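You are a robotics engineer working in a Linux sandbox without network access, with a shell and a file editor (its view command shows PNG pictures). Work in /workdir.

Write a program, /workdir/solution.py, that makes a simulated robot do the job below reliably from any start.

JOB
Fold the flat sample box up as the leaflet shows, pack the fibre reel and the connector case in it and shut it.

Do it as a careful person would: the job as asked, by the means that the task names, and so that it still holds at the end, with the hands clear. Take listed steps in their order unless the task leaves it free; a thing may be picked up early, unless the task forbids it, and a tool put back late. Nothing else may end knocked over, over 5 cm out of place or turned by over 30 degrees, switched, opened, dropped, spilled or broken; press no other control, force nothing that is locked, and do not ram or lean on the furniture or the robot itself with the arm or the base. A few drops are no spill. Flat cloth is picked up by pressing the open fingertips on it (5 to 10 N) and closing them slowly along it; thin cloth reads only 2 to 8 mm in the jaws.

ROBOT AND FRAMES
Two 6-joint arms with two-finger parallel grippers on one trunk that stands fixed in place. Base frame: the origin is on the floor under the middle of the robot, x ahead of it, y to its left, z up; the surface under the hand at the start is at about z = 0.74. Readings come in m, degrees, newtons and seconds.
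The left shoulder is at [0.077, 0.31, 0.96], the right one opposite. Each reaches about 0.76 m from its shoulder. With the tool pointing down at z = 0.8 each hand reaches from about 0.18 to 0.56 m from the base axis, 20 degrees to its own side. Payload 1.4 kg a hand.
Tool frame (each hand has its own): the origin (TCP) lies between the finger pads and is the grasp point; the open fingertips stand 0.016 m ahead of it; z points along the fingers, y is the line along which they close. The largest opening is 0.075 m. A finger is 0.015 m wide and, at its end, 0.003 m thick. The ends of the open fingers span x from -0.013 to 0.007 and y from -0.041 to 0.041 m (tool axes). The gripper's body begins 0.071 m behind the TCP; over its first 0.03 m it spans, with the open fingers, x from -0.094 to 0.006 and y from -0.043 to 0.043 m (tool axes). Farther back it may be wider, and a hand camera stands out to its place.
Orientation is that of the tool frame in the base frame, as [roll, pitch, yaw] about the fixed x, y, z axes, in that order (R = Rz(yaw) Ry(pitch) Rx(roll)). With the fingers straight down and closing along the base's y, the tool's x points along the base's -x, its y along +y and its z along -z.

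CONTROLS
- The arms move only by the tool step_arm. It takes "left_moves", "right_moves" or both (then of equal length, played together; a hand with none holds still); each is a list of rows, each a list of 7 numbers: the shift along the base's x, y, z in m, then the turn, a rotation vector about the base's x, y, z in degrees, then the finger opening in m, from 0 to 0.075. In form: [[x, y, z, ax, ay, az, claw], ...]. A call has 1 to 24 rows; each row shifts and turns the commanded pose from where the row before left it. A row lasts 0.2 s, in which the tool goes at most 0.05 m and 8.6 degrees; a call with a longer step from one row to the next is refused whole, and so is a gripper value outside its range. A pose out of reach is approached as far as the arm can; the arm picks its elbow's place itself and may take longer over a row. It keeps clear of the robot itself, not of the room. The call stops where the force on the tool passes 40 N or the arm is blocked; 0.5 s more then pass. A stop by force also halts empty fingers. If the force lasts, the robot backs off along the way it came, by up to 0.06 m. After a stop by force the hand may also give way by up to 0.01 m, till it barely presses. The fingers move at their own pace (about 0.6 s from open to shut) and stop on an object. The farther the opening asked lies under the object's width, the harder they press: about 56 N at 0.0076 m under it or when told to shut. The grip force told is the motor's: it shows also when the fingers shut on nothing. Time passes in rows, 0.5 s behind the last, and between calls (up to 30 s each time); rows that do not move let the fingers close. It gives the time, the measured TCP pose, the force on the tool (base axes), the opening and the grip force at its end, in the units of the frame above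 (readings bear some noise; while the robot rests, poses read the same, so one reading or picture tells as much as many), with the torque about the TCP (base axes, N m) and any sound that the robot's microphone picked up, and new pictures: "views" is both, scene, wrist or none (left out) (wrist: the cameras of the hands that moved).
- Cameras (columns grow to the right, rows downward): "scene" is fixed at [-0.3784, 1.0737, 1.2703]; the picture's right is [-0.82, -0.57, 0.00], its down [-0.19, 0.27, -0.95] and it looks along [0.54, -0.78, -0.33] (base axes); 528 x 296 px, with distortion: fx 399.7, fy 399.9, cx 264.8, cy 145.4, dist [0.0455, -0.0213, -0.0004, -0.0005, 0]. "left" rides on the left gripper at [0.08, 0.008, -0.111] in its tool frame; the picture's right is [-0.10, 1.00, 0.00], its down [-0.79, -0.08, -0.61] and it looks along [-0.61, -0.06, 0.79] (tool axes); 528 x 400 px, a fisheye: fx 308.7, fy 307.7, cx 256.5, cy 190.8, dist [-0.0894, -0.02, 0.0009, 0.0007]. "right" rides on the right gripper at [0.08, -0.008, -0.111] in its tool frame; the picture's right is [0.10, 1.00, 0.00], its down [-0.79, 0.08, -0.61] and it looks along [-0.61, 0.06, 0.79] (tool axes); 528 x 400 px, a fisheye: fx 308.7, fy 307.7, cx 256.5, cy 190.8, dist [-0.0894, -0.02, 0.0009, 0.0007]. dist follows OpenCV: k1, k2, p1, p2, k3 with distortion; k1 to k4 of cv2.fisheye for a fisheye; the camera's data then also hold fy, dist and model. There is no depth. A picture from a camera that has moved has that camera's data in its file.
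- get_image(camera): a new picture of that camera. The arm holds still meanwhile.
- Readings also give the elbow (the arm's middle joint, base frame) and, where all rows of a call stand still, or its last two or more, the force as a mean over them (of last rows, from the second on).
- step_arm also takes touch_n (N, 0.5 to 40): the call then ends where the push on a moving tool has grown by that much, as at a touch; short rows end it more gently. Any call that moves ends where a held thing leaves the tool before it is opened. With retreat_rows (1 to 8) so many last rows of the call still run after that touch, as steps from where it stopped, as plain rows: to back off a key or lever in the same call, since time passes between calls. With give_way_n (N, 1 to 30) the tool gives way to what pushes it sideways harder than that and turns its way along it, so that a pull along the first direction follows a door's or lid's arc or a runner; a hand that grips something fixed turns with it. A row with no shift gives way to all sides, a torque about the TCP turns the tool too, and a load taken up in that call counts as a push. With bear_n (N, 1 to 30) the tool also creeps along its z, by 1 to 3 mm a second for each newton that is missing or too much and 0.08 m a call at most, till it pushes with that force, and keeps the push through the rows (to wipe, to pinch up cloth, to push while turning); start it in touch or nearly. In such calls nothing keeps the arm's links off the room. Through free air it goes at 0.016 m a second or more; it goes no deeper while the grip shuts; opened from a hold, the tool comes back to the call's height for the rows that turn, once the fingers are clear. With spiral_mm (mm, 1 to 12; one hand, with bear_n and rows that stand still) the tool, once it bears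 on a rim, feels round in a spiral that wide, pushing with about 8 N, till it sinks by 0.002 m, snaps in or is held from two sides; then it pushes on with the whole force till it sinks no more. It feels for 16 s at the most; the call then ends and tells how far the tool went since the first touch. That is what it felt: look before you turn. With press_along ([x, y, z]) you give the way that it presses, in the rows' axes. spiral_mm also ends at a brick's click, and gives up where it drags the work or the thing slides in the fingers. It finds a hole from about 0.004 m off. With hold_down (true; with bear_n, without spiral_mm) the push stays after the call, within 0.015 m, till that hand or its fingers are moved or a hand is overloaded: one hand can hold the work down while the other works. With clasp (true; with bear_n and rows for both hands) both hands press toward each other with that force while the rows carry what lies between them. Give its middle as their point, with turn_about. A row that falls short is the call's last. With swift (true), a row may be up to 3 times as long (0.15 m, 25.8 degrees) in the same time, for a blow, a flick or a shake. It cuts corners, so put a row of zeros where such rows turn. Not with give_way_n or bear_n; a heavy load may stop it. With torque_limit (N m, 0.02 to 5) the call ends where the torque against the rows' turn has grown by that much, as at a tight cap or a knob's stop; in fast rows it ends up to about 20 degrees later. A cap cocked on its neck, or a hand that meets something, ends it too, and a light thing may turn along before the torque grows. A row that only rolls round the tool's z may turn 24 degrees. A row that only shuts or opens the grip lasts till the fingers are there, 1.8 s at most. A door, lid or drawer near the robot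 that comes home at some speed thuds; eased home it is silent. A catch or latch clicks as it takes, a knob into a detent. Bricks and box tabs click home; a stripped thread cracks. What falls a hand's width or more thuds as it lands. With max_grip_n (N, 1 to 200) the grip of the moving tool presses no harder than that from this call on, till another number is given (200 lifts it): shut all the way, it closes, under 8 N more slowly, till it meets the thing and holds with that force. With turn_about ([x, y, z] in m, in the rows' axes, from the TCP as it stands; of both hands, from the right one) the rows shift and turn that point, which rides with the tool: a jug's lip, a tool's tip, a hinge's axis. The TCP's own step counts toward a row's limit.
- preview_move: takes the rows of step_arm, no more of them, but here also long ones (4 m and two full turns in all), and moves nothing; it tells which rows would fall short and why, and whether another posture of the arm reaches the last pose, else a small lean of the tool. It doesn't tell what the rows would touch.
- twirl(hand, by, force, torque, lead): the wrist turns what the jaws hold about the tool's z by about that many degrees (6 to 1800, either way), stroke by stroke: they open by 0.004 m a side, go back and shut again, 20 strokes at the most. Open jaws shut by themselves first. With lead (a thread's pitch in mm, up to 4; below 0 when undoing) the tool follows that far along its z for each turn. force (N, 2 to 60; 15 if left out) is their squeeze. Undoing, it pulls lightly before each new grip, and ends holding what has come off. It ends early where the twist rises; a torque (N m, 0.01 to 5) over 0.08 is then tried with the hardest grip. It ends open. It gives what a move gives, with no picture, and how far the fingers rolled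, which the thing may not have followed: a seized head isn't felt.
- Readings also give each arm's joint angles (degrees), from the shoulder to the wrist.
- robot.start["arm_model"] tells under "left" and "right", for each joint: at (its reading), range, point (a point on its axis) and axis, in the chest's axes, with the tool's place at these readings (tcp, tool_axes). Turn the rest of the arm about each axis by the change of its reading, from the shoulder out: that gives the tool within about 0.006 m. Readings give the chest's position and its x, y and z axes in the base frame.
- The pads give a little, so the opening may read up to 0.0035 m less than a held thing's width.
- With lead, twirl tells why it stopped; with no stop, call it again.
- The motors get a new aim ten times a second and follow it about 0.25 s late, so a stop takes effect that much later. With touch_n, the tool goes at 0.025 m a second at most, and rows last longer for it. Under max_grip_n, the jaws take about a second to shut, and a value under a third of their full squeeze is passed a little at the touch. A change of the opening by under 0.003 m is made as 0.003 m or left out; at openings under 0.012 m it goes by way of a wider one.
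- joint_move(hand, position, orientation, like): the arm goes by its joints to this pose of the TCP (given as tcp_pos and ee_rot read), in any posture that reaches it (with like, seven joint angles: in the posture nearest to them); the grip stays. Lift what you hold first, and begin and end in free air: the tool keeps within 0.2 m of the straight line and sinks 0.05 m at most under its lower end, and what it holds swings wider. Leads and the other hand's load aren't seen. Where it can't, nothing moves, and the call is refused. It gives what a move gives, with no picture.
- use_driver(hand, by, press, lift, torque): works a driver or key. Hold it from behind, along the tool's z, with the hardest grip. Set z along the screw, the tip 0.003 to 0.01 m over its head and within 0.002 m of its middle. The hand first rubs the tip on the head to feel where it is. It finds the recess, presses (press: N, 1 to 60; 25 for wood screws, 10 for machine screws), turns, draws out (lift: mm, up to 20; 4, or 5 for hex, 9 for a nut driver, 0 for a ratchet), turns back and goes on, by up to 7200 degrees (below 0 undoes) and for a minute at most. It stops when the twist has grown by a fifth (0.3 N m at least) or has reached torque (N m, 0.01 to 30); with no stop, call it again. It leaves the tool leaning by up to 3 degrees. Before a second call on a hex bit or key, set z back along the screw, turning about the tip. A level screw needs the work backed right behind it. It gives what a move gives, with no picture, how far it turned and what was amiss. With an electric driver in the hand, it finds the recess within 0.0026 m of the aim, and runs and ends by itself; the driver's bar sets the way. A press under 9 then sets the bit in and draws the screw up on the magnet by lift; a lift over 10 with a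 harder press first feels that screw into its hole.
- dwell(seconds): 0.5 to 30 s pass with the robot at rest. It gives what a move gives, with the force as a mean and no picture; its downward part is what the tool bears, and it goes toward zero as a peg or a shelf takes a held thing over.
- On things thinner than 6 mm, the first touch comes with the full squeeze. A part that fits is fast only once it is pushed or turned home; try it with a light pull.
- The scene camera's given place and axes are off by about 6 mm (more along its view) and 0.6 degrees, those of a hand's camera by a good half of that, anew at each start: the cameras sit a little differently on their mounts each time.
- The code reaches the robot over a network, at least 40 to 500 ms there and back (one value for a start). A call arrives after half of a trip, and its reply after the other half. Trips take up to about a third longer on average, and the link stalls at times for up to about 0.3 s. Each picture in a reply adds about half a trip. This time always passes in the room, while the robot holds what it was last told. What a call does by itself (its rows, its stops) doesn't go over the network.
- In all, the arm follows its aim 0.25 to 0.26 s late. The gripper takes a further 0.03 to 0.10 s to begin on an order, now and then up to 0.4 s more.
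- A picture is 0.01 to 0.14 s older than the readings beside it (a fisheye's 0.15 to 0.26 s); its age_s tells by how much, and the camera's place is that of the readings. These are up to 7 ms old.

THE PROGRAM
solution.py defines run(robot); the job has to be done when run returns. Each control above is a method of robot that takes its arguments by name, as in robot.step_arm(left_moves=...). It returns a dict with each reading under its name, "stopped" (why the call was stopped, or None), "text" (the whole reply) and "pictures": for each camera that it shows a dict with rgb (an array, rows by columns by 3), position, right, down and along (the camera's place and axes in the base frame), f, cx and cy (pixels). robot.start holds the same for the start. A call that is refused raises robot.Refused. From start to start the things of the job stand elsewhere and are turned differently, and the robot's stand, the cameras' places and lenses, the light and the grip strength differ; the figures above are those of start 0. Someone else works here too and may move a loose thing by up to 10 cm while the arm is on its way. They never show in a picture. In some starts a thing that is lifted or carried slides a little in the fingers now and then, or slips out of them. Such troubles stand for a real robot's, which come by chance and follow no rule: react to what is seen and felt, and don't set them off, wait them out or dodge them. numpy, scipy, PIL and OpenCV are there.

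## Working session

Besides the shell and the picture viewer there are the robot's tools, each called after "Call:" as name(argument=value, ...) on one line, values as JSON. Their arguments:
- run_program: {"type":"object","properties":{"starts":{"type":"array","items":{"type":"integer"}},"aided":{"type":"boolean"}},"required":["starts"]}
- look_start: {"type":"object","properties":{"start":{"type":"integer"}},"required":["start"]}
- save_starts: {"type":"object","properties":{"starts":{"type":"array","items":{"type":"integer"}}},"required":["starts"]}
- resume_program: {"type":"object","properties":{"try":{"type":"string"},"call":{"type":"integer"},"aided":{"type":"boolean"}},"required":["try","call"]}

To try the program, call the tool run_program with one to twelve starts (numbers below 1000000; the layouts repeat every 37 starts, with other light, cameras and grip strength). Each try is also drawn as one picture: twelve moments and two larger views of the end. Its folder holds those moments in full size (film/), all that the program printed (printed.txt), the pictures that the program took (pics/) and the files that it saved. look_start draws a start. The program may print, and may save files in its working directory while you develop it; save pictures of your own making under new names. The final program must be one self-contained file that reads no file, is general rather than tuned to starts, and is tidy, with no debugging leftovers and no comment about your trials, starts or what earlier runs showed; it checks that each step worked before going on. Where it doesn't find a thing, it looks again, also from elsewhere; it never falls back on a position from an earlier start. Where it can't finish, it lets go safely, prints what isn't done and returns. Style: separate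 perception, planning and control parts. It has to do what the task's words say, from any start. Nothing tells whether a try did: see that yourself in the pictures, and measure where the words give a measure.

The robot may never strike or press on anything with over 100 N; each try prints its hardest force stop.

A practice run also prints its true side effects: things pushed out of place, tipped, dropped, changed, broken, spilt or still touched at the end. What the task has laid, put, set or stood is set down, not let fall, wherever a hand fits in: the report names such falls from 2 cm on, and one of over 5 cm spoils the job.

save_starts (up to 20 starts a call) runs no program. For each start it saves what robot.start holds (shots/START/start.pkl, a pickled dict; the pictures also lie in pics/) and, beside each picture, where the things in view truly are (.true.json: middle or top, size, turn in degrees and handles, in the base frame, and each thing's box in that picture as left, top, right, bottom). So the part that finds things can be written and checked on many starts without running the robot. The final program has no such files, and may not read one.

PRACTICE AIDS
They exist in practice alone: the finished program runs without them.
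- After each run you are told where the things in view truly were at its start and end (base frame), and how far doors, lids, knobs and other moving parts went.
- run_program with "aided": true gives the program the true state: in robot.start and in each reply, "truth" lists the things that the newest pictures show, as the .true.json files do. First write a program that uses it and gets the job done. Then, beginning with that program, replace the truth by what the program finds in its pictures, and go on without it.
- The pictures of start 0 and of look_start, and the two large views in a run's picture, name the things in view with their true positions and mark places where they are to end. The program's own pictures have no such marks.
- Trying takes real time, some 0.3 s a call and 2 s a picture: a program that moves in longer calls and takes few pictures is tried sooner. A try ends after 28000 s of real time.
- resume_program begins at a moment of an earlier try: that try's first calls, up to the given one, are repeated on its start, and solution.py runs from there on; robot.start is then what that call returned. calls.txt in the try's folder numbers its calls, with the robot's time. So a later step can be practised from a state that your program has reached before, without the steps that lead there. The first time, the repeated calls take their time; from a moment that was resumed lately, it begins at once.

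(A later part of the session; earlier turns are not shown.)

```bash
cd /workdir && cat src/60_plan.py dev/h.py dev/e2.py dev/study.py
```

```text
# ---------------------------------------------------------------------------
# Planning
# ---------------------------------------------------------------------------

AMPLE = 0.015       # leeway beyond which more is of no use


def stance(camera_side, lean=0, roll=0):
    """Tool orientation, fingers down. camera_side is the heading of the tool's x in degrees;
    lean tips the hand toward its camera, roll toward its +y finger."""
    return rz(camera_side) @ rx(180) @ ry(-lean) @ rx(roll)


def tilted(direction, angle, camera_side):
    """Tool orientation with the hand tipped by an angle toward a heading."""
    return turn(rz(direction)[:, 1], np.radians(angle)) @ stance(camera_side)


def placed(point, rotation, at=(0, 0, TIP)):
    """Tool pose that puts its point `at` on a point."""
    return frame(np.asarray(point) - rotation @ at, rotation)


def lowest_corner(rotation):
    """The point of the shut fingertips that meets a level surface."""
    corners = np.array(list(product((-0.005, 0.007), (-0.003, 0.003), [TIP])))
    weights = np.exp(-(corners - corners[0]) @ rotation[2] / 0.0004)
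    return weights @ corners / weights.sum()


def other(hand):
    return HANDS[hand == "left"]


class Room:
    """The table's near edge and the leaflet, whose frame has x pointing away from its foot."""

    def __init__(self, edge, leaflet):
        self.edge, self.leaflet = edge, leaflet

    def leaflet_gap(self, balls):
        x, y, z = apply(inv(self.leaflet), balls[:, :3]).T
        sides = np.array([0.47 * z - 0.88 * x, abs(y) - 0.215, z - 0.27])
        return (norm(np.maximum(sides, 0), axis=0) + np.minimum(sides.max(0), 0) - balls[:, 3]).min()


class Reach:
    """What one hand would do at some goals: its leeway and the room that its arm would take."""

    def __init__(self, hand, leeway, balls=None, sent=None, share=1.0):
        self.hand, self.leeway, self.balls, self.sent, self.share = hand, leeway, balls, sent, share

    def leeway_to(self, reach):
        return min(gap_between(self.balls, reach.balls) - 0.008, gap_between(self.sent, reach.sent) - 0.02)


class Planner:
    """Chooses stances and ways that keep clear of the robot, the room and the box."""

    def __init__(self, rig, room, box):
        self.rig, self.room, self.box = rig, room, box
        self.items = {}

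    def leeway(self, balls, sent, box, touched):
        gaps = [min(gap_to_block(sent, *block) for block in BODY_BLOCKS) - 0.02,
                self.room.leaflet_gap(balls) - 0.012,
                (balls[BULK, 2] - balls[BULK, 3]).min() - TABLE_Z - 0.004,
                box.gap(balls[BULK]), 2 * box.gap(balls[FINGERS], touched)]
        gaps += [item.gap(balls) for name, item in self.items.items() if name not in touched]
        return min(gaps)

    def reach(self, hand, goals, box=None, touched=()):
        """Judge goals for one hand; `touched` names what its fingers are meant to meet."""
        model, leeway, share = self.rig.model(hand), 1.0, 1.0
        joints = []
        for goal in goals:
            joints.append(model.joints(goal.pose))
            leeway = min(leeway, 0.0015 * (joint_room(joints[-1]) - 2))
            if leeway < 0:
                return Reach(hand, leeway - 0.05)
        balls, guarded = [], []
        for goal, q in zip(goals, joints):
            strain, given = strain_for(hand, q, goal.wrench)
            balls.append(model.hull(q, goal.width))
            sent = hull(hand, q + strain, goal.width)
            guarded += [sent[GUARDED], balls[-1][GUARDED]]
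            leeway = min(leeway, 0.003 * joint_room(q + strain),
                         self.leeway(balls[-1], sent, box or self.box, touched))
            share = min(share, given)
        return Reach(hand, leeway, np.concatenate(balls), np.concatenate(guarded), share)

    def parked(self, hand):
        """The room that a hand takes where it is."""
        servo = self.rig.servos[hand]
        balls = self.rig.model(hand).hull(servo.q, servo.width)
        sent = hull(hand, servo.q + servo.strain, servo.width)
        return Reach(hand, 1.0, balls, np.r_[balls[GUARDED], sent[GUARDED]])

    @staticmethod
    def worth(reach, cost, beside=None):
        leeway = reach.leeway
        if beside is not None and leeway > -0.02:
            leeway = min(leeway, reach.leeway_to(beside))
        return min(leeway, AMPLE) + 3 * min(leeway, 0) - cost

    def ranked(self, hand, options, box=None, touched=(), beside=None):
        """Options (anything with key goals and a cost) as (worth, option, reach), best first."""
        judged = [(option, self.reach(hand, option.keys(), box, touched)) for option in options]
        ranking = [(self.worth(reach, option.cost + 0.02 * (1 - reach.share), beside), option, reach)
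                   for option, reach in judged]
        return sorted(ranking, key=lambda entry: -entry[0])

    def best_pair(self, firsts, seconds, cost=lambda a, b: 0):
        """The best two options, one from each ranking, that can be carried out side by side."""
        best = (-np.inf, None, None)
        for worth_a, a, reach_a in firsts:
            for worth_b, b, reach_b in seconds:
                bound = min(worth_a, worth_b) + 0.3 * max(worth_a, worth_b) - cost(a, b)
                if bound > best[0] and reach_a.balls is not None and reach_b.balls is not None:
                    apart = reach_a.leeway_to(reach_b)
                    worth = bound + min(apart - AMPLE, 0) + 3 * min(apart, 0)
                    if worth > best[0]:
                        best = (worth, a, b)
        return best


class Hold:
    """Shut fingers that press a spot of the card onto the table."""

    def __init__(self, hand, spot, rotation, press=12.0, cost=0.0):
        self.hand, self.spot, self.rotation, self.press, self.cost = hand, spot, rotation, press, cost
        self.corner = lowest_corner(rotation)

    def goal(self, height=0.0, force=(0, 0, 0)):
        return Goal(placed(self.spot + height * UP, self.rotation, self.corner), 0.0, force, self.corner)

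    def pressing(self, against=(0, 0, 0)):
        """Press, and meet the level part of a force that the other hand puts on the card."""
        along = self.rotation[:, 2] * 0.3 * self.press * max(0, 1 - norm(against) / 4)
        return self.goal(0, (along - 0.7 * np.asarray(against)) * (1, 1, 0) - self.press * UP)

    def keys(self):
        return [self.pressing()]

    @classmethod
    def options(cls, hand, spots, press=12.0):
        s = 1 if hand == "left" else -1
        for spot, direction, angle, camera in product(spots, (75, 105, 135), (15, 30, 42), (-90, 90, 180)):
            rotation = tilted(s * direction, angle, s * (direction + camera))
            yield cls(hand, spot, rotation, press, 0.0001 * angle)


class Stroke:
    """The way of the shut fingers round a level crease; angles are those of the panel."""

    def __init__(self, hand, crease, length, moment, camera, tilt, lean, cost=0.0):
        self.hand, self.crease, self.length, self.moment, self.cost = hand, crease, length, moment, cost
        self.tilt, self.stance = tilt, (camera, tilt, lean)
        self.rotation = ry(-tilt) @ rz(-np.sign(camera * lean) * 8 * (tilt < 5)) @ stance(camera, lean)
        corners = np.array(list(product((-0.005, 0.007), (-0.003, 0.003), [TIP])))
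        weights = np.exp((corners - corners[0]) @ (self.rotation[0] - self.rotation[2]) / 0.0005)
        self.corner = weights @ corners / weights.sum()

    def goal(self, tip, force=(0, 0)):
        pose = self.crease @ placed((tip[0], 0, tip[1]), self.rotation, self.corner)
        return Goal(pose, 0.0, self.crease[:3, :3] @ (force[0], 0, force[1]), self.corner)

    def tip_of(self, tool):
        return apply(inv(self.crease) @ tool, self.corner)[::2]

    @staticmethod
    def axes(angle):
        """Directions out along the panel and round the crease."""
        cosine, sine = np.cos(np.radians(angle)), np.sin(np.radians(angle))
        return np.array([-cosine, sine]), np.array([sine, cosine])

    def tip(self, angle, depth=0.0):
        """Where the fingertip is when it reaches `depth` past the panel's edge."""
        out, onward = self.axes(angle)
        edge = self.length * out - CARD / 2 * onward
        return edge - depth * self.axes(max(angle, 99 - self.tilt))[0]

    def force(self, angle, inward, lever=None):
        out, onward = self.axes(angle)
        return self.moment / (lever or self.length) * onward - inward * out


class Prise(Stroke):
    """Upright fingertips bear on the cut edge of a flat panel and lift it by friction."""

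    TOP = 42

    def grip(self):
        return 2.5 + 1.3 * self.moment / self.length

    def keys(self):
        return [self.goal(self.tip(angle), self.force(angle, self.grip())) for angle in (0, self.TOP)]

    @classmethod
    def options(cls, hand, crease, length, moment):
        for camera, lean in product((90, -90), (6, -6, 18, -18)):
            yield cls(hand, crease, length, moment, camera, -1, lean, 0.0002 * abs(lean))


class Sweep(Stroke):
    """The fingers reach under a lifted panel and lay it over, flat onto its parent."""

    DEPTH, END = 0.009, 170

    def keys(self):
        return [self.goal(self.tip(angle, self.DEPTH), self.force(angle, 2)) for angle in (20, 100, self.END)]

    @classmethod
    def options(cls, hand, crease, length, moment):
        for camera, tilt, lean in product((90, -90), (35, 22, 12), (0, 20, -20)):
            yield cls(hand, crease, length, moment, camera, tilt, lean, 0.0001 * (35 - tilt + abs(lean)))


import sys,os,glob,pickle,time,traceback
import numpy as np
import sol
from sol import *
np.set_printoptions(suppress=True,linewidth=200,precision=4)
SHORT={'left side':'sL','right side':'sR','left front ear':'feL','right front ear':'feR','left back ear':'beL','right back ear':'beR','front wall':'fr','wall top':'rim','inner wall':'in','back wall':'bk','lid':'lid','lid flap':'flap','left lid wing':'wL','right lid wing':'wR'}
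class Spy:
    def __init__(s,robot): s.r=robot;s.start=robot.start;s.Refused=robot.Refused;s.n=0;s.log=[];s.last=robot.start;s.truth={};s.note(robot.start)
    def note(s,r):
        s.fresh={t['name']:t for t in r.get('truth',[])};s.truth.update(s.fresh)
    nbad=0
    def bad(s,r):
        print('  !!',s.n,r.get('stopped'),[l[:5]+l[58:220] for l in r['text'].split('\n') if 'out of reach' in l]);s.nbad+=1
        if s.nbad>s.maxbad: raise SystemExit('too many')
    maxbad=6
    def __getattr__(s,name):
        def call(**kw):
            r=getattr(s.r,name)(**kw);s.n+=1;s.note(r)
            if 'left_tcp_pos' in r and name!='preview_move': s.last=r
            rig=getattr(s,'__dict__').get('rig')
            s.log.append((s.n,name,kw,{k:v for k,v in r.items() if k!='pictures' or True},{h:(v.aim.copy(),v.q.copy(),rig.model(h).errors.copy(),v.play.copy()) for h,v in rig.servos.items()} if rig else None))
            if r.get('stopped') or ('out of reach' in r.get('text','') and name!='preview_move'): s.bad(r)
            for k in r:
                if 'sound' in k or 'heard' in k: print('  ~~',s.n,k,r[k])
            return r
        return call
SPY=None
def st(label=''):
    T=SPY.fresh;o=[f"{SHORT[n[16:]]}={t['now']:.0f}" for n,t in sorted(T.items()) if n[16:] in SHORT and abs(t['now'])>.6]
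    b=T.get('flat sample box')
    print(f'[{SPY.n}] {label}:',' '.join(o),'|',(b['centre'],b['yaw'],b['tilt']) if b else '',flush=True)
def truebox():
    import common;return common.boxpose(SPY.fresh if 'flat sample box' in SPY.fresh else SPY.truth)
def ck(obj,label):
    rig=obj if isinstance(obj,Rig) else obj.rig
    r=rig.robot;rig.robot=None
    pickle.dump((SPY.n,SPY.last['time_s'],SPY.last['left_tcp_pos'],SPY.last['right_tcp_pos'],obj,SPY.truth),open(f'ck_{label}.pkl','wb'));rig.robot=r
    print(f'CK {label} call {SPY.n}',flush=True)
def begin(robot):
    global SPY
    SPY=Spy(robot)
    if robot.start['time_s']==0: return SPY,None,None
    for f in sorted(glob.glob('/workdir/runs/*/ck_*.pkl'),reverse=True):
        try: n,t,l,r,obj,T=pickle.load(open(f,'rb'))
        except Exception: continue
        if 'left_tcp_pos' in robot.start and abs(t-robot.start['time_s'])<3 and np.allclose(l,robot.start['left_tcp_pos'],atol=3e-4) and np.allclose(r,robot.start['right_tcp_pos'],atol=3e-4):
            SPY.n=n;SPY.truth={**T,**SPY.truth};rig=obj if isinstance(obj,Rig) else obj.rig;rig.robot=SPY;SPY.rig=rig
            print('resumed',f[14:]);return SPY,obj,os.path.basename(f)[3:-4]
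    raise SystemExit('no checkpoint')
def finish(): pickle.dump(SPY.log,open('log.pkl','wb'))
def snap(*cams):
    for c in cams or('scene',): SPY.get_image(camera=c)
from ex import *
from geo import arm_parts,gap
SH={'left':np.array([.06,.3]),'right':np.array([.06,-.3])}
def tilted(direction,angle,cam):
    return turn(rz(direction)@(0,1,0),np.radians(angle))@stance(cam)
def corner(R,w=0):
    c=np.array([(x,y*(w/2+.003),TIP) for x in(-.005,.007) for y in(-1,1)]);z=(c@R.T)[:,2];k=np.exp(-(z-z.min())/.0004);return k@c/k.sum()
def put(p,R,k): return frame(np.asarray(p)-R@k,R)
def best_hold(rig,h,pts,want=25,dirs=None):
    s=1 if h=='left' else -1;best=None
    for d in dirs or(100,115,130,145):
        for a in(15,25,35,45):
            for cam in range(0,360,45):
                R=tilted(s*d,a,s*d+cam);k=corner(R)
                if cam in(0,45,315) and a>25: continue
                m=min(joint_room(rig.model(h).joints(put(p,R,k))) for p in pts)
                sc=min(m,22)-.2*abs(a-want)-.05*abs(d-110)-2*(cam%90>0)-3*(cam in(135,180,225))
                if best is None or sc>best[0]: best=sc,R,(d,a,cam,round(m))
    return best[1],best[2]
def follow(rig,G,**o): return rig.play({h:[(rig.joints(h,g.pose),rig.servos[h].width if g.width is None else g.width,g.wrench) for g in gs] for h,gs in G.items()},**o)
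def where(rig,h,k): return apply(rig.tool(h),k)
UP=np.array([0,0,1.])
def home(rig,*hands): rig.play({h:rig.swing(h,frame((.32,.36*(1 if h=='left' else -1),.92),stance(180))) for h in hands})
def drag(rig,B,B1,spots,press=8,mu=.55):
    n=int(max(norm(apply(B1,(*p,0))-apply(B,(*p,0))) for p in spots.values())/.008+np.degrees(abs(wrap(heading(B1)-heading(B))))/8)+3
    mid=frame((*np.mean(list(spots.values()),0),0));path=[blend(B@mid,B1@mid,t)@inv(mid) for t in np.linspace(0,1,n)]
    P={h:[apply(M,(*p,CARD)) for M in path] for h,p in spots.items()};R={};k={}
    for h in P: R[h],i=best_hold(rig,h,P[h][::n//3]+P[h][-1:],want=15);k[h]=corner(R[h]);print(h,i,end=' ')
    G=lambda h,p,F=(0,0,0):Goal(put(p,R[h],k[h]),0.002,F,k[h])
    rig.play({h:rig.swing(h,G(h,P[h][0]+.06*UP).pose,.002) for h in P})
    rig.play({h:rig.line(h,[G(h,P[h][0]),G(h,P[h][0],-press*UP)]) for h in P})
    got={h:where(rig,h,k[h]) for h in P};loc={h:apply(inv(B),got[h]) for h in P};print('landed',[((got[h]-P[h][0])*1000).round(0) for h in P])
    P={h:np.array([apply(M,(*loc[h][:2],CARD)) for M in path]) for h in P};V={h:np.gradient(P[h],axis=0) for h in P}
    spin=np.gradient(np.unwrap([heading(M) for M in path]));lever=P['left']-P['right'];side=np.cross(UP,lever)/(lever**2).sum(1)[:,None]
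    speed={h:np.hypot(norm(V[h],axis=1),spin*.08)+1e-5 for h in P};torque=sum(.08**2*spin/speed[h] for h in P)
    F={h:press*(mu*(V[h]/speed[h][:,None]+side*torque[:,None]*(1 if h=='left' else -1))-UP) for h in P}
    for i in range(0,n,12):
        follow(rig,{h:[G(h,a,f) for a,f in zip(P[h][i:i+12],F[h][i:i+12])] for h in P});got={h:where(rig,h,k[h]) for h in P}
        print(' lag',[((P[h][i:i+12][-1]-got[h])*1000).round(0) for h in P],'slip',[((apply(inv(boxnow(rig)),got[h])-loc[h])*1000).round(0)[:2] for h in P])
    rig.play({h:rig.line(h,[G(h,np.r_[got[h][:2],TABLE_Z+.003]),G(h,got[h]+.07*UP)]) for h in P});print(pose3())
class Hold:
    def __init__(s,rig,h,p,press=14,**o):
        s.rig,s.h,s.press=rig,h,press;s.R,i=best_hold(rig,h,[p],**o);s.k=corner(s.R);s.p=p;print('hold',h,i)
        rig.travel(h,put(p+.07*UP,s.R,s.k),.002);rig.move(h,put(p+.004*UP,s.R,s.k),Goal(put(p,s.R,s.k)),s.goal());s.p=np.r_[s.at()[:2],p[2]];s.p0=s.at()
    def at(s): return where(s.rig,s.h,s.k)
    def goal(s,F=np.zeros(3)): return Goal(put(s.p,s.R,s.k),.002,F*(1,1,0)-s.press*UP+s.R[:,2]*(1,1,0)*s.press*.3*max(0,1-norm(F)/4),s.k)
    def off(s): s.rig.move(s.h,Goal(put(s.p,s.R,s.k)),Goal(put(s.p+.08*UP,s.R,s.k)))
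class Sweep:
    def __init__(s,rig,h,C,L,name,p=-35,cam=None,lean=0,w=.024,M=.15):
        s.rig,s.h,s.C,s.L,s.name,s.p,s.w,s.M=rig,h,C,L,name,p,w,M
        def room(cam):
            s.R=ry(p)@stance(cam,lean);s.k=np.array([.001,-np.sign(cam)*w/2 if w>.005 else np.sign(cam)*.004,TIP]);return min(joint_room(rig.model(h).joints(s.goal(s.tip(t,.008)).pose)) for t in((0,60,120,170) if w>.005 else(0,45)))
        if cam is None: cam=max((90,-90),key=room)
        print('sweep',name,cam,round(room(cam)))
    def goal(s,p,F=(0,0)): return Goal(s.C@put((p[0],0,p[1]),s.R,s.k),s.w,s.C[:3,:3]@(F[0],0,F[1]),s.k)
    def tip(s,th,d):
        t,p=np.radians([th,-s.p]);out=np.array([-np.cos(t),np.sin(t)]);under=np.array([-np.sin(t),-np.cos(t)]);e=np.array([0,CARD/2])+s.L*out+CARD/2*under
        if d<=0: return e+d*under
        if th<90+s.p: return e+d*np.array([np.sin(p),-np.cos(p)])
        return e-d*out+max(0,-.003*np.sin(t+p))*under
    def force(s,th,d,pre):
        t=np.radians(th);Ft=s.M/(s.L-d*(th>90+s.p))*np.interp(th,(0,10,180),(.4,1,1));return Ft*np.array([np.sin(t),np.cos(t)])+pre*np.array([np.cos(t),-np.sin(t)])
    def at(s): return apply(inv(s.C),where(s.rig,s.h,s.k))[::2]
    def note(s,hold,l=''):
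        a=s.at();names=s.name if isinstance(s.name,list) else[s.name]
        return f"{l}:{'+'.join(f'{ang(n):.0f}' for n in names)}({np.degrees(np.arctan2(a[1]-CARD/2,-a[0])):.0f},{norm(a-(0,CARD/2))*1000:.0f}) h{((hold.at()-hold.p0)@s.C[:3,0])*1000:.0f}"
    def both(s,hold,pts):
        return follow(s.rig,{s.h:[s.goal(p,F) for p,F in pts],hold.h:[hold.goal(-s.C[:3,0]*F[0]*.7) for p,F in pts]})
    def come(s):
        s.rig.travel(s.h,s.goal((-s.L-.02,.06)).pose,s.w)
    def pin(s,hold,top=42,pre=8,da=2.5,per=5,down=6):
        rig,h=s.rig,s.h
        rig.move(h,s.goal((-s.L-.005,.008)));rig.settle(h,.0015,3)
        rig.move(h,s.goal((-s.L-.004,0)),s.goal((-s.L-.004,-.001),(0,-down)),step=.003);o=[f'land {(s.at()*1000).round(1)}'];dz=np.array([0,s.at()[1]])
        s.both(hold,[(dz+(-s.L-.003+.001*i,-.001),(pre*(i+1)/4,-down)) for i in range(4)]+[(dz+(-s.L,-.001),(pre,-down))]*2+[(dz+(-s.L,0),(pre,-down/2))]*2);o+=[f'pre {(s.at()*1000).round(1)}',s.note(hold)]
        ths=np.arange(0,top+.1,da)
        for i in range(0,len(ths),per):
            s.both(hold,[(dz+s.tip(t,0),s.force(t,0,pre)) for t in ths[i:i+per]]);o.append(s.note(hold,f'{ths[i:i+per][-1]:.0f}'))
        s.both(hold,[(s.tip(top,0),s.force(top,0,pre*.5)*.7),(s.tip(top*.8,0),(0,0)),(s.tip(top*.6,0)-(.004,0),(0,0)),((-s.L-.01,.015),(0,0))])
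        print('pin',*o,s.note(hold,'rest'))
    def wedge(s,hold,th0,th1,d=.011,pre=1,da=6,per=4,wait=0):
        rig,h=s.rig,s.h;z=.003*np.sin(np.radians(-s.p))+.001;o=[]
        e=s.tip(th0,0);d=min(d,(e[1]-z)/np.cos(np.radians(s.p))+.002);p=s.tip(th0,d);p[1]=max(z,p[1]-.003)
        rig.move(h,s.goal((e[0]-.008,p[1])),step=.005);rig.settle(h,.0015,2);rig.move(h,s.goal(p),step=.004);o.append(f'd={d*1000:.0f} '+s.note(hold))
        ths=np.linspace(th0,th1,int((th1-th0)/da)+1)
        for i in range(0,len(ths),per):
            s.both(hold,[(s.tip(t,d),s.force(t,d,pre)*min(1,(t-th0+2)/12)) for t in ths[i:i+per]]);o.append(s.note(hold,f'{ths[i:i+per][-1]:.0f}'))
        if wait: rig.robot.dwell(seconds=wait);o.append(s.note(hold,'waited'))
        back=np.linspace(th1,max(10,th1*.62-25),8)
        s.both(hold,[(s.tip(t,d),s.force(t,d,0)*max(0,1-i/4)) for i,t in enumerate(back)]);o.append(s.note(hold,'back'))
        rig.move(h,s.goal((-s.L-.008,.03)));print('wedge',*o,s.note(hold,'rest'))

def dragtest(rig,h,spot,d,press,mu=.3):
    B=boxnow(rig);p=apply(B,(*spot,CARD));d=np.array([*d,0]);R,i=best_hold(rig,h,[p,p+d],want=10);k=corner(R);G=lambda p,F=(0,0,0):Goal(put(p,R,k),0.002,F,k)
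    rig.travel(h,G(p+.04*UP).pose,.002);rig.move(h,G(p),G(p,-press*UP));a=where(rig,h,k);p=np.r_[a[:2],p[2]];l=apply(inv(boxnow(rig)),a);o=[]
    for j in range(4):
        follow(rig,{h:[G(p+d*(j+t/3)/4,press*(mu*d/norm(d)-UP)) for t in(1,2,3,3)]});b=where(rig,h,k)
        o.append(f"lag{((p+d*(j+1)/4-b)*1000).round(0)} slip{((apply(inv(boxnow(rig)),b)-l)*1000).round(0)[:2]}")
    rig.move(h,G(b),G(b+.04*UP));print('drag',h,i,press,*o,pose3())
def pintest(s,hold,top=22,pre=8,down=6,da=2,Ft=4.):
    rig,h=s.rig,s.h;z=.003*np.sin(np.radians(max(0,-s.p)));s.C=crease(boxnow(rig),'flap');C0=s.C
    rig.move(h,s.goal((-s.L-.005,.008)));rig.settle(h,.0015,3)
    rig.move(h,s.goal((-s.L-.004,z)),s.goal((-s.L-.004,z-.001),(0,-down)),step=.003);o=[f'land {(s.at()*1000).round(1)}'];dz=np.array([0,s.at()[1]-z])
    def rel():
        a=apply(inv(crease(boxnow(rig),'flap')),where(rig,h,s.k))[::2]-dz-(0,CARD/2);t=np.radians(ang('lid flap'))
        return f"{ang('lid flap'):.1f}({(a@(-np.cos(t),np.sin(t)))*1000:.1f},{(a@(np.sin(t),np.cos(t)))*1000+1.5:.1f})"
    s.both(hold,[(dz+(-s.L-.003+.001*i,z-.001),(pre*(i+1)/4,-down)) for i in range(4)]+[(dz+(-s.L,z-.001),(pre,-down))]*2);o+=['pre',rel()]
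    s.both(hold,[(dz+(-s.L,z),(pre,-down/2))]*2);o+=[rel()];s.both(hold,[(dz+(-s.L,z),(pre,0))]*2);o+=[rel(),'|']
    for t in np.arange(da,60,da):
        u=np.radians(ang('lid flap'));F=Ft*min(1,t/10)*np.array([np.sin(u),np.cos(u)])+pre*np.array([np.cos(u),-np.sin(u)])
        s.both(hold,[(dz+s.tip(t,-z),F)]*2)
        if s.at()[0]>-s.L*.6: o.append('SLIP');break
        o.append(rel())
        if ang('lid flap')>top: break
    print('felt',felt(rig,h,s.C),felt(rig,hold.h,s.C),end=' ')
    s.both(hold,[(s.at()+(0,.002),(0,0))]*2+[((-s.L-.004,.02),(0,0)),((-s.L-.01,.02),(0,0))])
    print(f'pin p={s.p} pre={pre} down={down}',*o,'rest',ang('lid flap'))

def fold(rig,h,o,which,sg,along,L,name,spot,th=170,M=.15,lean=0,p=-35):
    C=lambda:crease(boxnow(rig),which,sg,along);H_=Hold(rig,o,apply(boxnow(rig),(*spot,CARD)),want=25)
    S=Sweep(rig,h,C(),L,name,p=1,w=.002,M=M,lean=lean);S.come();name=name if isinstance(name,str) else name[0]
    for i in range(3):
        if ang(name)>8: break
        S.C=C();S.pin(H_)
    S=Sweep(rig,h,C(),L,S.name,p=p,M=M*.7,lean=lean);S.come();S.wedge(H_,ang(name),th,d=.009,per=5,da=6);H_.off();print(pose3())
from sol import *
import time,sys
np.set_printoptions(suppress=True,linewidth=200,precision=3)
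class FakeRig:
    m={h:ArmModel(h) for h in HANDS}
    def model(s,h): return s.m[h]
def plan(P,name,hand,alongs,L,M,cls,spots):
    A=P.ranked(hand,[o for a in alongs for o in cls.options(hand,P.box.crease(name,a),L,M)],touched=[name])[:6]
    if A[0][0]<-.02: return (-1,None,None)
    C=P.box.crease(name);B=P.ranked(other(hand),Hold.options(other(hand),[apply(C,(x,y,CARD/2)) for x,y in spots]))[:25]
    def cost(a,b): return max(0,abs(apply(inv(a.crease),b.spot)[1])-(.03 if cls is Prise else .08))*.3
    return P.best_pair(A,B,cost)
if __name__=='__main__':
    room=Room(.18,on_table(.57,.1,0));t=time.time()
    for yaw in(45,20,0,-20,-45,-90):
      for name in(('side',-1),('side',1)):
        print(yaw,name)
        for x in(.3,.35,.41):
            o=[]
            for y in(-.05,.05,.15,.25):
                P=Planner(FakeRig(),room,Box(on_table(x,y,np.radians(yaw))))
                r=[min(plan(P,name,h,(-.04,.04),.043,.11,c,sp)[0] for c,sp in((Prise,[(.085,-.04),(.085,.04)]),(Sweep,[(.1,-.05),(.1,.05)]))) for h in HANDS]
                o.append('%4.0f%s'%(max(-99,max(r)*1000),'LR'[np.argmax(r)]))
            print('  ',x,*o,' leaf %.0f'%(room.leaflet_gap(np.c_[P.box.corners(),0*P.box.corners()[:,0]])*1000),flush=True)
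    print(time.time()-t)
```

View /workdir/start0/pics/000_scene.png

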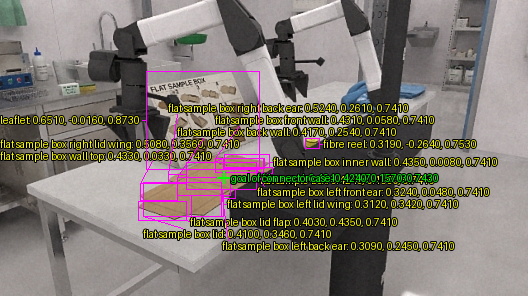

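```bash
cd /workdir && cat dev/ex.py dev/common.py dev/v.py build.py solution.py; ls runs; ls runs/035_start1 | head -30
```

```text
from h import *
import h as H
def calib(rig,hands=HANDS):
    P={k:Picture(v) for k,v in rig.robot.start['pictures'].items()}
    cal=rig.calibration
    for h in HANDS: cal.mounts[h]=find_camera_mount([P[h]],inv(read_pose(rig.reading,h))@P[h].told)
    b,sc=search_blank(list(P.values()));cal.new_place(b)
    rig.travel('right',frame((.3,-.35,.95),stance(180)))
    for h,s in(('left',1),('right',-1)):
        for (x,y,z),c,l,r in [((.36,.10,.93),150,-10,0),((.36,.06,.85),110,0,0),((.33,-.04,.83),170,10,20),((.40,.0,.85),80,-10,-15),((.30,.1,.82),120,20,-20)]:
            T=frame((x,y*s+.03,z),stance(c*s,l,r*s))
            if joint_room(rig.model(h).joints(T))<4: print('skip');continue
            rig.travel(h,T);n=rig.robot.n;m0=miss(rig,h);m=rig.settle(h);n=rig.robot.n-n;p=rig.look(h);f=fit_blank(p,search_blank([p],cal.place())[0])
            if f is None: print(h,'nofit');continue
            e=to_vector(inv(cal.place()@f[0]@inv(cal.mounts[h]))@rig.tool(h))*1000
            cal.add(h,rig.servos[h].q,*f);w=cal.solve();print(h,'settle',m0,n,round(m*1000,1),'pred err',e.round(1),'worst',round(w,1))
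        rig.travel(h,frame((.32,.36*s,.92),stance(180*s)))
        print(np.degrees(rig.servos[h].leads).round(2))
    print(to_vector(inv(truebox())@cal.place())*1000)
def miss(rig,h): return ((apply(rig.tool(h),(0,0,TIP))-apply(rig.aim(h),(0,0,TIP)))*1000).round(1)
def tip(rig,h,B,f=0):
    return (apply(inv(B)@rig.tool(h),(0,f*rig.width(h)/2,TIP))*1000).round(1)
def tips(rig,h,B): return f"{tip(rig,h,B,-1)}{tip(rig,h,B,1)} w={rig.width(h)*1000:.1f} g={rig.reading[h+'_grip_force']} e={np.degrees(rig.servos[h].strain).round(1)}"
def ang(name): return H.SPY.truth['flat sample box '+name]['now']
def offset(rig): rig.off=rig.calibration.place()@inv(truebox())
def boxnow(rig): return rig.off@truebox()
def span(L,d,th,ph):
    t,p=np.radians([th,ph]);c=CARD/2
    if th-ph>90: return (c+d*np.sin(t)+c*np.cos(t))/np.sin(t-p)
    return (d+L*np.cos(t)+c*np.sin(t))*np.cos(p)+(L*np.sin(t)-c-c*np.cos(t))*np.sin(p)
def lift(rig,h,C,L,cam,name,steps,lean=4,yaw=15,press=15,grip=7,open_=OPEN,gap=.005,deg=1.5,r0=-3.2):
    fi=1 if cam>0 else -1;R0=stance(cam-fi*yaw,lean,-fi*0);K=lambda f,w:np.array([.007,f*w/2,TIP])
    R0=turn(R0[:,0]*(1,1,0)/norm(R0[:2,0]),np.radians(r0*fi))@R0
    R=lambda a,b:ry(a)@rx(b*fi)@R0
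    put=lambda p,r,k:C@frame(np.array(p)-r@k,r)
    P=lambda z:put((-L-gap,0,z),R(0,0),K(-fi,open_))
    rig.travel(h,P(.03),open_);rig.move(h,P(.008),step=.005);rig.settle(h,.0015,3)
    rig.move(h,P(0.001),Goal(P(0.001),force=(0,0,-press),at=K(0,0)),step=.003)
    rig.grip(h,L-.003,rows=6,max_grip_n=grip);o=[f'w={rig.width(h)*1000:.1f}']
    p=apply(inv(C)@rig.tool(h),K(fi,rig.width(h)));p[2]=.003
    for a in steps:
        w=rig.width(h)
        rig.move(h,Goal(put(p,R(*a),K(fi,w)),force=(0,0,-press),at=K(fi,w)),degrees=deg)
        o.append(f"{a}:{ang(name):.0f}/{rig.width(h)*1000:.1f}/{rig.reading[h+'_grip_force']:.0f}")
        if ang(name)<1: break
    rig.grip(h,OPEN);rig.move(h,Goal(rig.aim(h)),Goal(frame((0,0,.04))@rig.aim(h)))
    print(f'lift {name} lean {lean} yaw {yaw}',*o,'->',ang(name))
def bend(rig,h,C,L,cam,name,th1,d=.028,top=30,lean=4,press=12,hold=0):
    th0=ang(name);fi=1 if cam>0 else -1;R=lambda p:ry(p)@stance(cam,lean);dz=.007*np.sin(np.radians(lean))
    d=min(d,OPEN-.005-span(L,0,th0,0));w0=min(OPEN,span(L,d,th0,0)+.008)
    G=lambda z,p,w,F=0:Goal(C@touching((d,0,z+dz),R(p),fi,w),w,(0,0,-F),(.005,fi*w/2,TIP))
    rig.travel(h,G(.06,2,w0).pose,w0);rig.move(h,G(.011,2,w0),step=.008);rig.settle(h)
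    rig.move(h,G(.003,2,w0),G(.003,2,w0,press),step=.003);goals=[]
    for th in np.linspace(th0,th1,10):
        p=np.clip(2+(th-th0)*.6,2,top);goals.append(G(.003,p,max(span(L,d,th,p),.004),press))
    rig.move(h,*goals,degrees=2.5,step=.002,max_grip_n=12);rig.grip(h,goals[-1].width,rows=2)
    o=f"bend {name} {th0:.0f}->{th1}: got {ang(name):.0f} w {goals[-1].width*1000:.1f}/{rig.width(h)*1000:.1f} g {rig.reading[h+'_grip_force']} d {d*1000:.0f}/{tip(rig,h,C,fi)[0]}"
    if hold: rig.robot.dwell(seconds=hold)
    rig.move(h,G(.003,top*.6,.06,press),G(.003,top*.3,OPEN,press),step=.004);a=ang(name);rig.move(h,G(.003,top*.3,OPEN),G(.07,top*.3,OPEN))
    print(o,'->',a,ang(name))
def crease(B,which,s=1,along=0):
    p,a={'side':((s*HALF_X,along),90+90*s),'wing':((s*WING_X,.2+along),90+90*s),'flap':((along,FLAP_Y),-90),'inner':((along,-.1229),90)}[which]
    return B@frame((*p,0),rz(a))
def prise(rig,h,C,L,cam,name,goal=22,press=20,push=4,need=10.,grip=12,r0=-2.8,gap=.004,lean=0,v=0,da=1.):
    fi=1 if cam>0 else -1;K=lambda f,w:np.array([.001,f*w/2,TIP]);R=lambda a:ry(a)@stance(cam,lean)
    put=lambda p,r,k:C@frame(np.array(p)-r@k,r)
    P=lambda z:put((-L-gap,0,z),R(r0),K(-fi,OPEN));F=C[:3,0]*push+(0,0,-press)
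    rig.travel(h,P(.03),OPEN);rig.move(h,P(.008),step=.005);rig.settle(h,.0015,3)
    rig.move(h,P(0.001),Goal(P(0.001),force=(0,0,-press),at=K(0,0)),Goal(P(0.001),force=F,at=K(0,0)),step=.003)
    at=lambda f:apply(inv(C)@rig.tool(h),K(f,rig.width(h)))
    rise=lambda:at(-fi)[2]-at(fi)[2]+.003
    o=[f'{rise()*1000:.1f}'];a=r0;best=0;n=rig.robot.n
    rig.grip(h,L,rows=6,max_grip_n=grip);wc=rig.width(h)-.001
    for i in range(45):
        w=rig.width(h);g=rig.reading[h+'_grip_force']
        o.append(f"{a:.0f}:{ang(name):.0f}/{rise()*1000:.1f}/{w*1000:.1f}/{g:.0f}")
        if g>3: best=max(best,rise())
        elif best>.003: break
        if best>L*np.sin(np.radians(goal)): break
        if g<need:
            if wc<L-.002: break
            wc-=.0031
        else: a+=da
        p=at(fi);p[2]=.003
        rig.play({h:[(rig.joints(h,put(p,R(a),K(fi,min(w,wc+.0015)))),wc,Goal(put(p,R(a),K(fi,w)),force=F,at=K(fi,w*min(1,(a-r0)/2))).wrench)]*2},max_grip_n=30)
    n=rig.robot.n-n
    rig.move(h,Goal(rig.aim(h),force=(0,0,-10)));rig.grip(h,OPEN);rig.move(h,Goal(rig.aim(h)),Goal(frame((0,0,.04))@rig.aim(h)))
    print(f'prise {name} n={n}',*(o if v else o[::4]+o[-2:]),'->',ang(name))
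def edge_at(L,th):
    t=np.radians(th);c=CARD/2;return np.array([-L*np.cos(t)-c*np.sin(t),c+L*np.sin(t)-c*np.cos(t)])
def angle_from(L,d,w,p):
    th=np.linspace(p+5,175,600);return np.interp(-w,[-span(L,d,t,p) for t in th],th)
def stroke(rig,h,Cf,L,cam,name,th1,top=27,press=20,push=4,need=6,lean=0,dmax=.06,hold=0,th0=None,da=2,v=2):
    th0=ang(name) if th0 is None else th0;C=Cf()
    fi=1 if cam>0 else -1;K=lambda f,w:np.array([.001,f*w/2,TIP]);R=lambda a:ry(a)@stance(cam,lean)
    put=lambda p,r,k:C@frame(np.array(p)-r@k,r);F=C[:3,0]*push+(0,0,-press)
    at=lambda f,C=C:apply(inv(C)@rig.tool(h),K(f,rig.width(h)));o=[]
    def roll(): u=at(-fi)-at(fi);return np.degrees(np.arctan2(u[2],-u[0]))
    def note(l=''): o.append(f"{l}{ang(name):.0f}({angle_from(L,d,rig.width(h),roll()):.0f}) p{roll():.0f} d{at(fi,Cf())[0]*1000:.0f} w{rig.width(h)*1000:.0f} g{rig.reading[h+'_grip_force']:.0f} |")
    a=float(np.interp(th0,(10,20,50,80),(-2.3,0,2,12)))
    d=min(dmax,OPEN-.006-span(L,0,th0,a))
    G=lambda z,F=(0,0,0):Goal(put((d,0,z),R(a),K(fi,OPEN)),OPEN,F,K(fi,OPEN))
    rig.travel(h,G(.06).pose,OPEN);rig.move(h,G(.011),step=.008);rig.settle(h,.0015,3)
    rig.move(h,G(.003),G(.003,(0,0,-press)),step=.003);d=at(fi)[0];note('land ');wc=OPEN;n=rig.robot.n;a0=a;free=True
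    for i in range(70):
        w=rig.width(h);g=rig.reading[h+'_grip_force'];th=angle_from(L,d,w,roll())
        if g>3: free=False
        if not free and th>th1: break
        if g<need or (a>=top and (th-a>45 and g<20)):
            if wc<.007: break
            wc-=.0031
        elif a<top: a+=da
        else: break
        p=at(fi);p[2]=.003
        rig.play({h:[(rig.joints(h,put(p,R(a),K(fi,min(w,wc+.001)))),wc,Goal(put(p,R(a),K(fi,w)),force=F,at=K(fi,w)).wrench)]*2},max_grip_n=40)
        if i%v==0: note()
    note('end ');n=rig.robot.n-n
    if hold: rig.robot.dwell(seconds=hold)
    p=at(fi);p[2]=.003;w=rig.width(h);G=lambda z,a,w,F=(0,0,0):Goal(put(p+(0,0,z),R(a),K(fi,w)),w,F,K(fi,w))
    rig.move(h,G(0,a*.6,(w+OPEN)/2,(0,0,-10)),G(0,a*.3,OPEN,(0,0,-6)),step=.004);a1=ang(name);rig.move(h,G(0,a*.3,OPEN),G(.07,a*.3,OPEN))
    print(f'stroke {name} {th0:.0f} n={n}:',*o,'->',a1,ang(name),*pose3())
def felt(rig,h,C=np.eye(4),at=(0,0,TIP)):
    s=rig.servos[h];J=jacobian(h,s.q);r=rig.tool(h)[:3,:3]@at;Jp=J[:3]+np.cross(J[3:].T,r).T;w=1/(FRICTION_BAND*JOINT_STIFFNESS)
    return (C[:3,:3].T@np.linalg.lstsq(Jp.T*w[:,None],s.strain*JOINT_STIFFNESS*w,rcond=None)[0]).round(1)
def pose3():
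    B=truebox();return np.r_[B[:2,3]*1000,np.degrees(heading(B))].round(1),H.SPY.truth['flat sample box']['tilt']
import json,pickle,glob,numpy as np,cv2
from scipy.spatial.transform import Rotation as Rot
from scipy.optimize import least_squares
def truth(s):
    T={}
    for c in ['scene','left','right']:
        for t in json.load(open(f'/workdir/shots/{s}/pics/000_{c}.true.json'))['things']: T[t['name']]=t
    return T
def boxpose(T):
    b=T['flat sample box']; c=np.array(b['centre']); c[2]=0.74
    a=np.radians(b['yaw'])
    num=0j
    for n,xy in (('lid flap',(0,.2799)),('lid',(0,.1912)),('inner wall',(0,-.1476)),('back wall',(0,.0983)),('front wall',(0,-.0983)),('left side',(-.108,0)),('right side',(.108,0))):
        if 'flat sample box '+n in T:
            d=np.array(T['flat sample box '+n]['centre'])-c; num+=complex(d[0],d[1])*complex(xy[0],-xy[1])
    if abs(num)>0:a=np.angle(num)
    M=np.eye(4);M[:3,:3]=Rot.from_euler('z',a).as_matrix();M[:3,3]=c
    return M
def campose(p):
    R=np.array([p['right'],p['down'],p['along']]).T
    u,_,v=np.linalg.svd(R);M=np.eye(4);M[:3,:3]=u@v;M[:3,3]=p['position'];return M
def proj(p,Pc):
    Pc=np.asarray(Pc,float);k=p['dist']
    if p['model']=='fisheye':
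        r=np.hypot(Pc[...,0],Pc[...,1])+1e-12;t=np.arctan2(r,Pc[...,2]);t2=t*t
        s=t*(1+t2*(k[0]+t2*(k[1]+t2*(k[2]+t2*k[3]))))/r
        x,y=Pc[...,0]*s,Pc[...,1]*s
    else:
        a,b=Pc[...,0]/Pc[...,2],Pc[...,1]/Pc[...,2];r2=a*a+b*b;s=1+r2*(k[0]+r2*(k[1]+r2*k[4]))
        x=a*s+2*k[2]*a*b+k[3]*(r2+2*a*a);y=b*s+k[2]*(r2+2*b*b)+2*k[3]*a*b
    return np.stack([p['f']*x+p['cx'],p['fy']*y+p['cy']],-1)
def tr(M,P): return np.asarray(P)@M[:3,:3].T+M[:3,3]
inv=np.linalg.inv
def se3(v):
    M=np.eye(4);M[:3,:3]=Rot.from_rotvec(v[3:]).as_matrix();M[:3,3]=v[:3];return M
def rectify(p,Mcb,res=0.0005,X=(-.15,.15),Y=(-.19,.32),z=.003):
    xs=np.arange(X[0],X[1],res);ys=np.arange(Y[0],Y[1],res)
    P=np.stack([*np.meshgrid(xs,ys,indexing='ij'),np.full((len(xs),len(ys)),z)],-1)
    uv=proj(p,tr(Mcb,P)).astype(np.float32)
    return cv2.remap(p['rgb'],uv[...,0],uv[...,1],cv2.INTER_CUBIC)
def load(f):
    p=json.load(open(f[:-4]+'.json'));p['rgb']=cv2.imread(f)[...,::-1].copy();return p
def save(f,im): cv2.imwrite(f,np.ascontiguousarray(im[...,::-1]))
def grid(ims,n):
    ims=list(ims)
    while len(ims)%n: ims.append(ims[0]*0)
    return np.vstack([np.hstack(ims[i:i+n]) for i in range(0,len(ims),n)])
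def unproj(p,uv):
    uv=np.asarray(uv,float);x=(uv[...,0]-p['cx'])/p['f'];y=(uv[...,1]-p['cy'])/p['fy'];k=p['dist']
    if p['model']=='fisheye':
        d=np.hypot(x,y)+1e-12;t=d.copy()
        for _ in range(12):t2=t*t;t=d/(1+t2*(k[0]+t2*(k[1]+t2*(k[2]+t2*k[3]))))
        return np.stack([x/d*np.sin(t),y/d*np.sin(t),np.cos(t)],-1)
    q=cv2.undistortPoints(np.stack([x,y],-1).reshape(-1,1,2),np.eye(3),np.array(k,float)).reshape(uv.shape)
    v=np.concatenate([q,np.ones(uv.shape[:-1]+(1,))],-1);return v/np.linalg.norm(v,axis=-1,keepdims=True)
"""v.py RUN [last N | names...]: montage of a run's pictures to /tmp/v.png"""
import sys,glob,cv2,numpy as np
run=glob.glob(f'/workdir/runs/{int(sys.argv[1]):03d}_*')[0]
a=sys.argv[2:];cam=[x for x in a if x in('left','right','scene','film')];num=[x for x in a if x.lstrip('-').isdigit()];opt=dict(x.split('=') for x in a if '=' in x)
fs=sorted(glob.glob(run+('/film/*.png' if 'film' in cam else '/pics/*.png')))
if cam and 'film' not in cam: fs=[f for f in fs if any(c in f.split('/')[-1] for c in cam)]
if len(num)==1 and int(num[0])<0: fs=fs[int(num[0]):]
elif num: fs=[fs[int(i)] for i in num]
W=int(opt.get('w',528));n=int(opt.get('n',3));ims=[]
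for f in fs:
    im=cv2.imread(f)
    if 'crop' in opt and ('scene' in f or 'film' in f): x0,y0,x1,y1=map(int,opt['crop'].split(','));im=im[y0:y1,x0:x1]
    im=(255*(im/255.)**.8).astype(np.uint8);im=cv2.resize(im,(W,int(im.shape[0]*W/im.shape[1])),interpolation=cv2.INTER_CUBIC)
    cv2.putText(im,f.split('/')[-1][:-4],(3,14),0,.5,(0,0,255),1);ims.append(im)
rows=[]
for i in range(0,len(ims),n):
    r=ims[i:i+n];H=max(x.shape[0] for x in r);r=[np.pad(x,((0,H-x.shape[0]),(0,0),(0,0))) for x in r];r+=[r[0]*0]*(n-len(r));rows.append(np.hstack(r))
cv2.imwrite('/tmp/v.png',np.vstack(rows));print(len(fs),rows[0].shape)
import glob
src=''.join(open(f).read() for f in sorted(glob.glob('/workdir/src/*.py')))
open('/workdir/dev/sol.py','w').write(src.rstrip()+'\n')
import sys; sys.path.insert(0,'/workdir/dev')
from e2 import *
def run(robot):
    rng=np.random.default_rng(1);rig=Rig(robot);out=[]
    def row(a,b,w): return [float(v) for v in(*(b[:3,3]-a[:3,3]),*np.degrees(rotation_vector(b@inv(a))),w)]
    rig.travel('right',frame((.35,-.45,.95),stance(180)));rig.travel('left',frame((.4,.2,.85),stance(150)))
    while len(out)<170:
        R=tilted(rng.uniform(60,260),rng.uniform(0,45),rng.uniform(30,290));y=rng.uniform(-.05,.42);z=rng.uniform(.74,.86)
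        P=[frame((x,y,z),R) for x in(.42,.19)];w=rng.choice([.002,OPEN])
        if min(joint_room(inverse('left',blend(*P,t))) for t in(0,.3,.6,.8))<4: continue
        r=robot.preview_move(left_moves=[row(rig.servos['left'].command,P[0],w)]+[row(P[0],blend(*P,1/23),w)]*23)
        out.append((w,P,r['text']))
    pickle.dump(out,open('guard.pkl','wb'))
003_start0
004_start1
004_start18
004_start2
005_start1
006_start1
007_start1
008_start1
009_start1
010_start1
011_start1
012_start1
013_start1
014_start1
015_start1
016_start1
017_start1
018_start1
019_start1
020_start1
021_start1
022_start1
023_start1
024_start1
025_start1
026_start1
027_start1
028_start1
029_start1
030_start1
031_start1
032_start1
033_start1
034_start1
035_start1
036_start1
calls.txt
ck_turned.pkl
film
film.png
log.pkl
pics
printed.txt
solution.py
```

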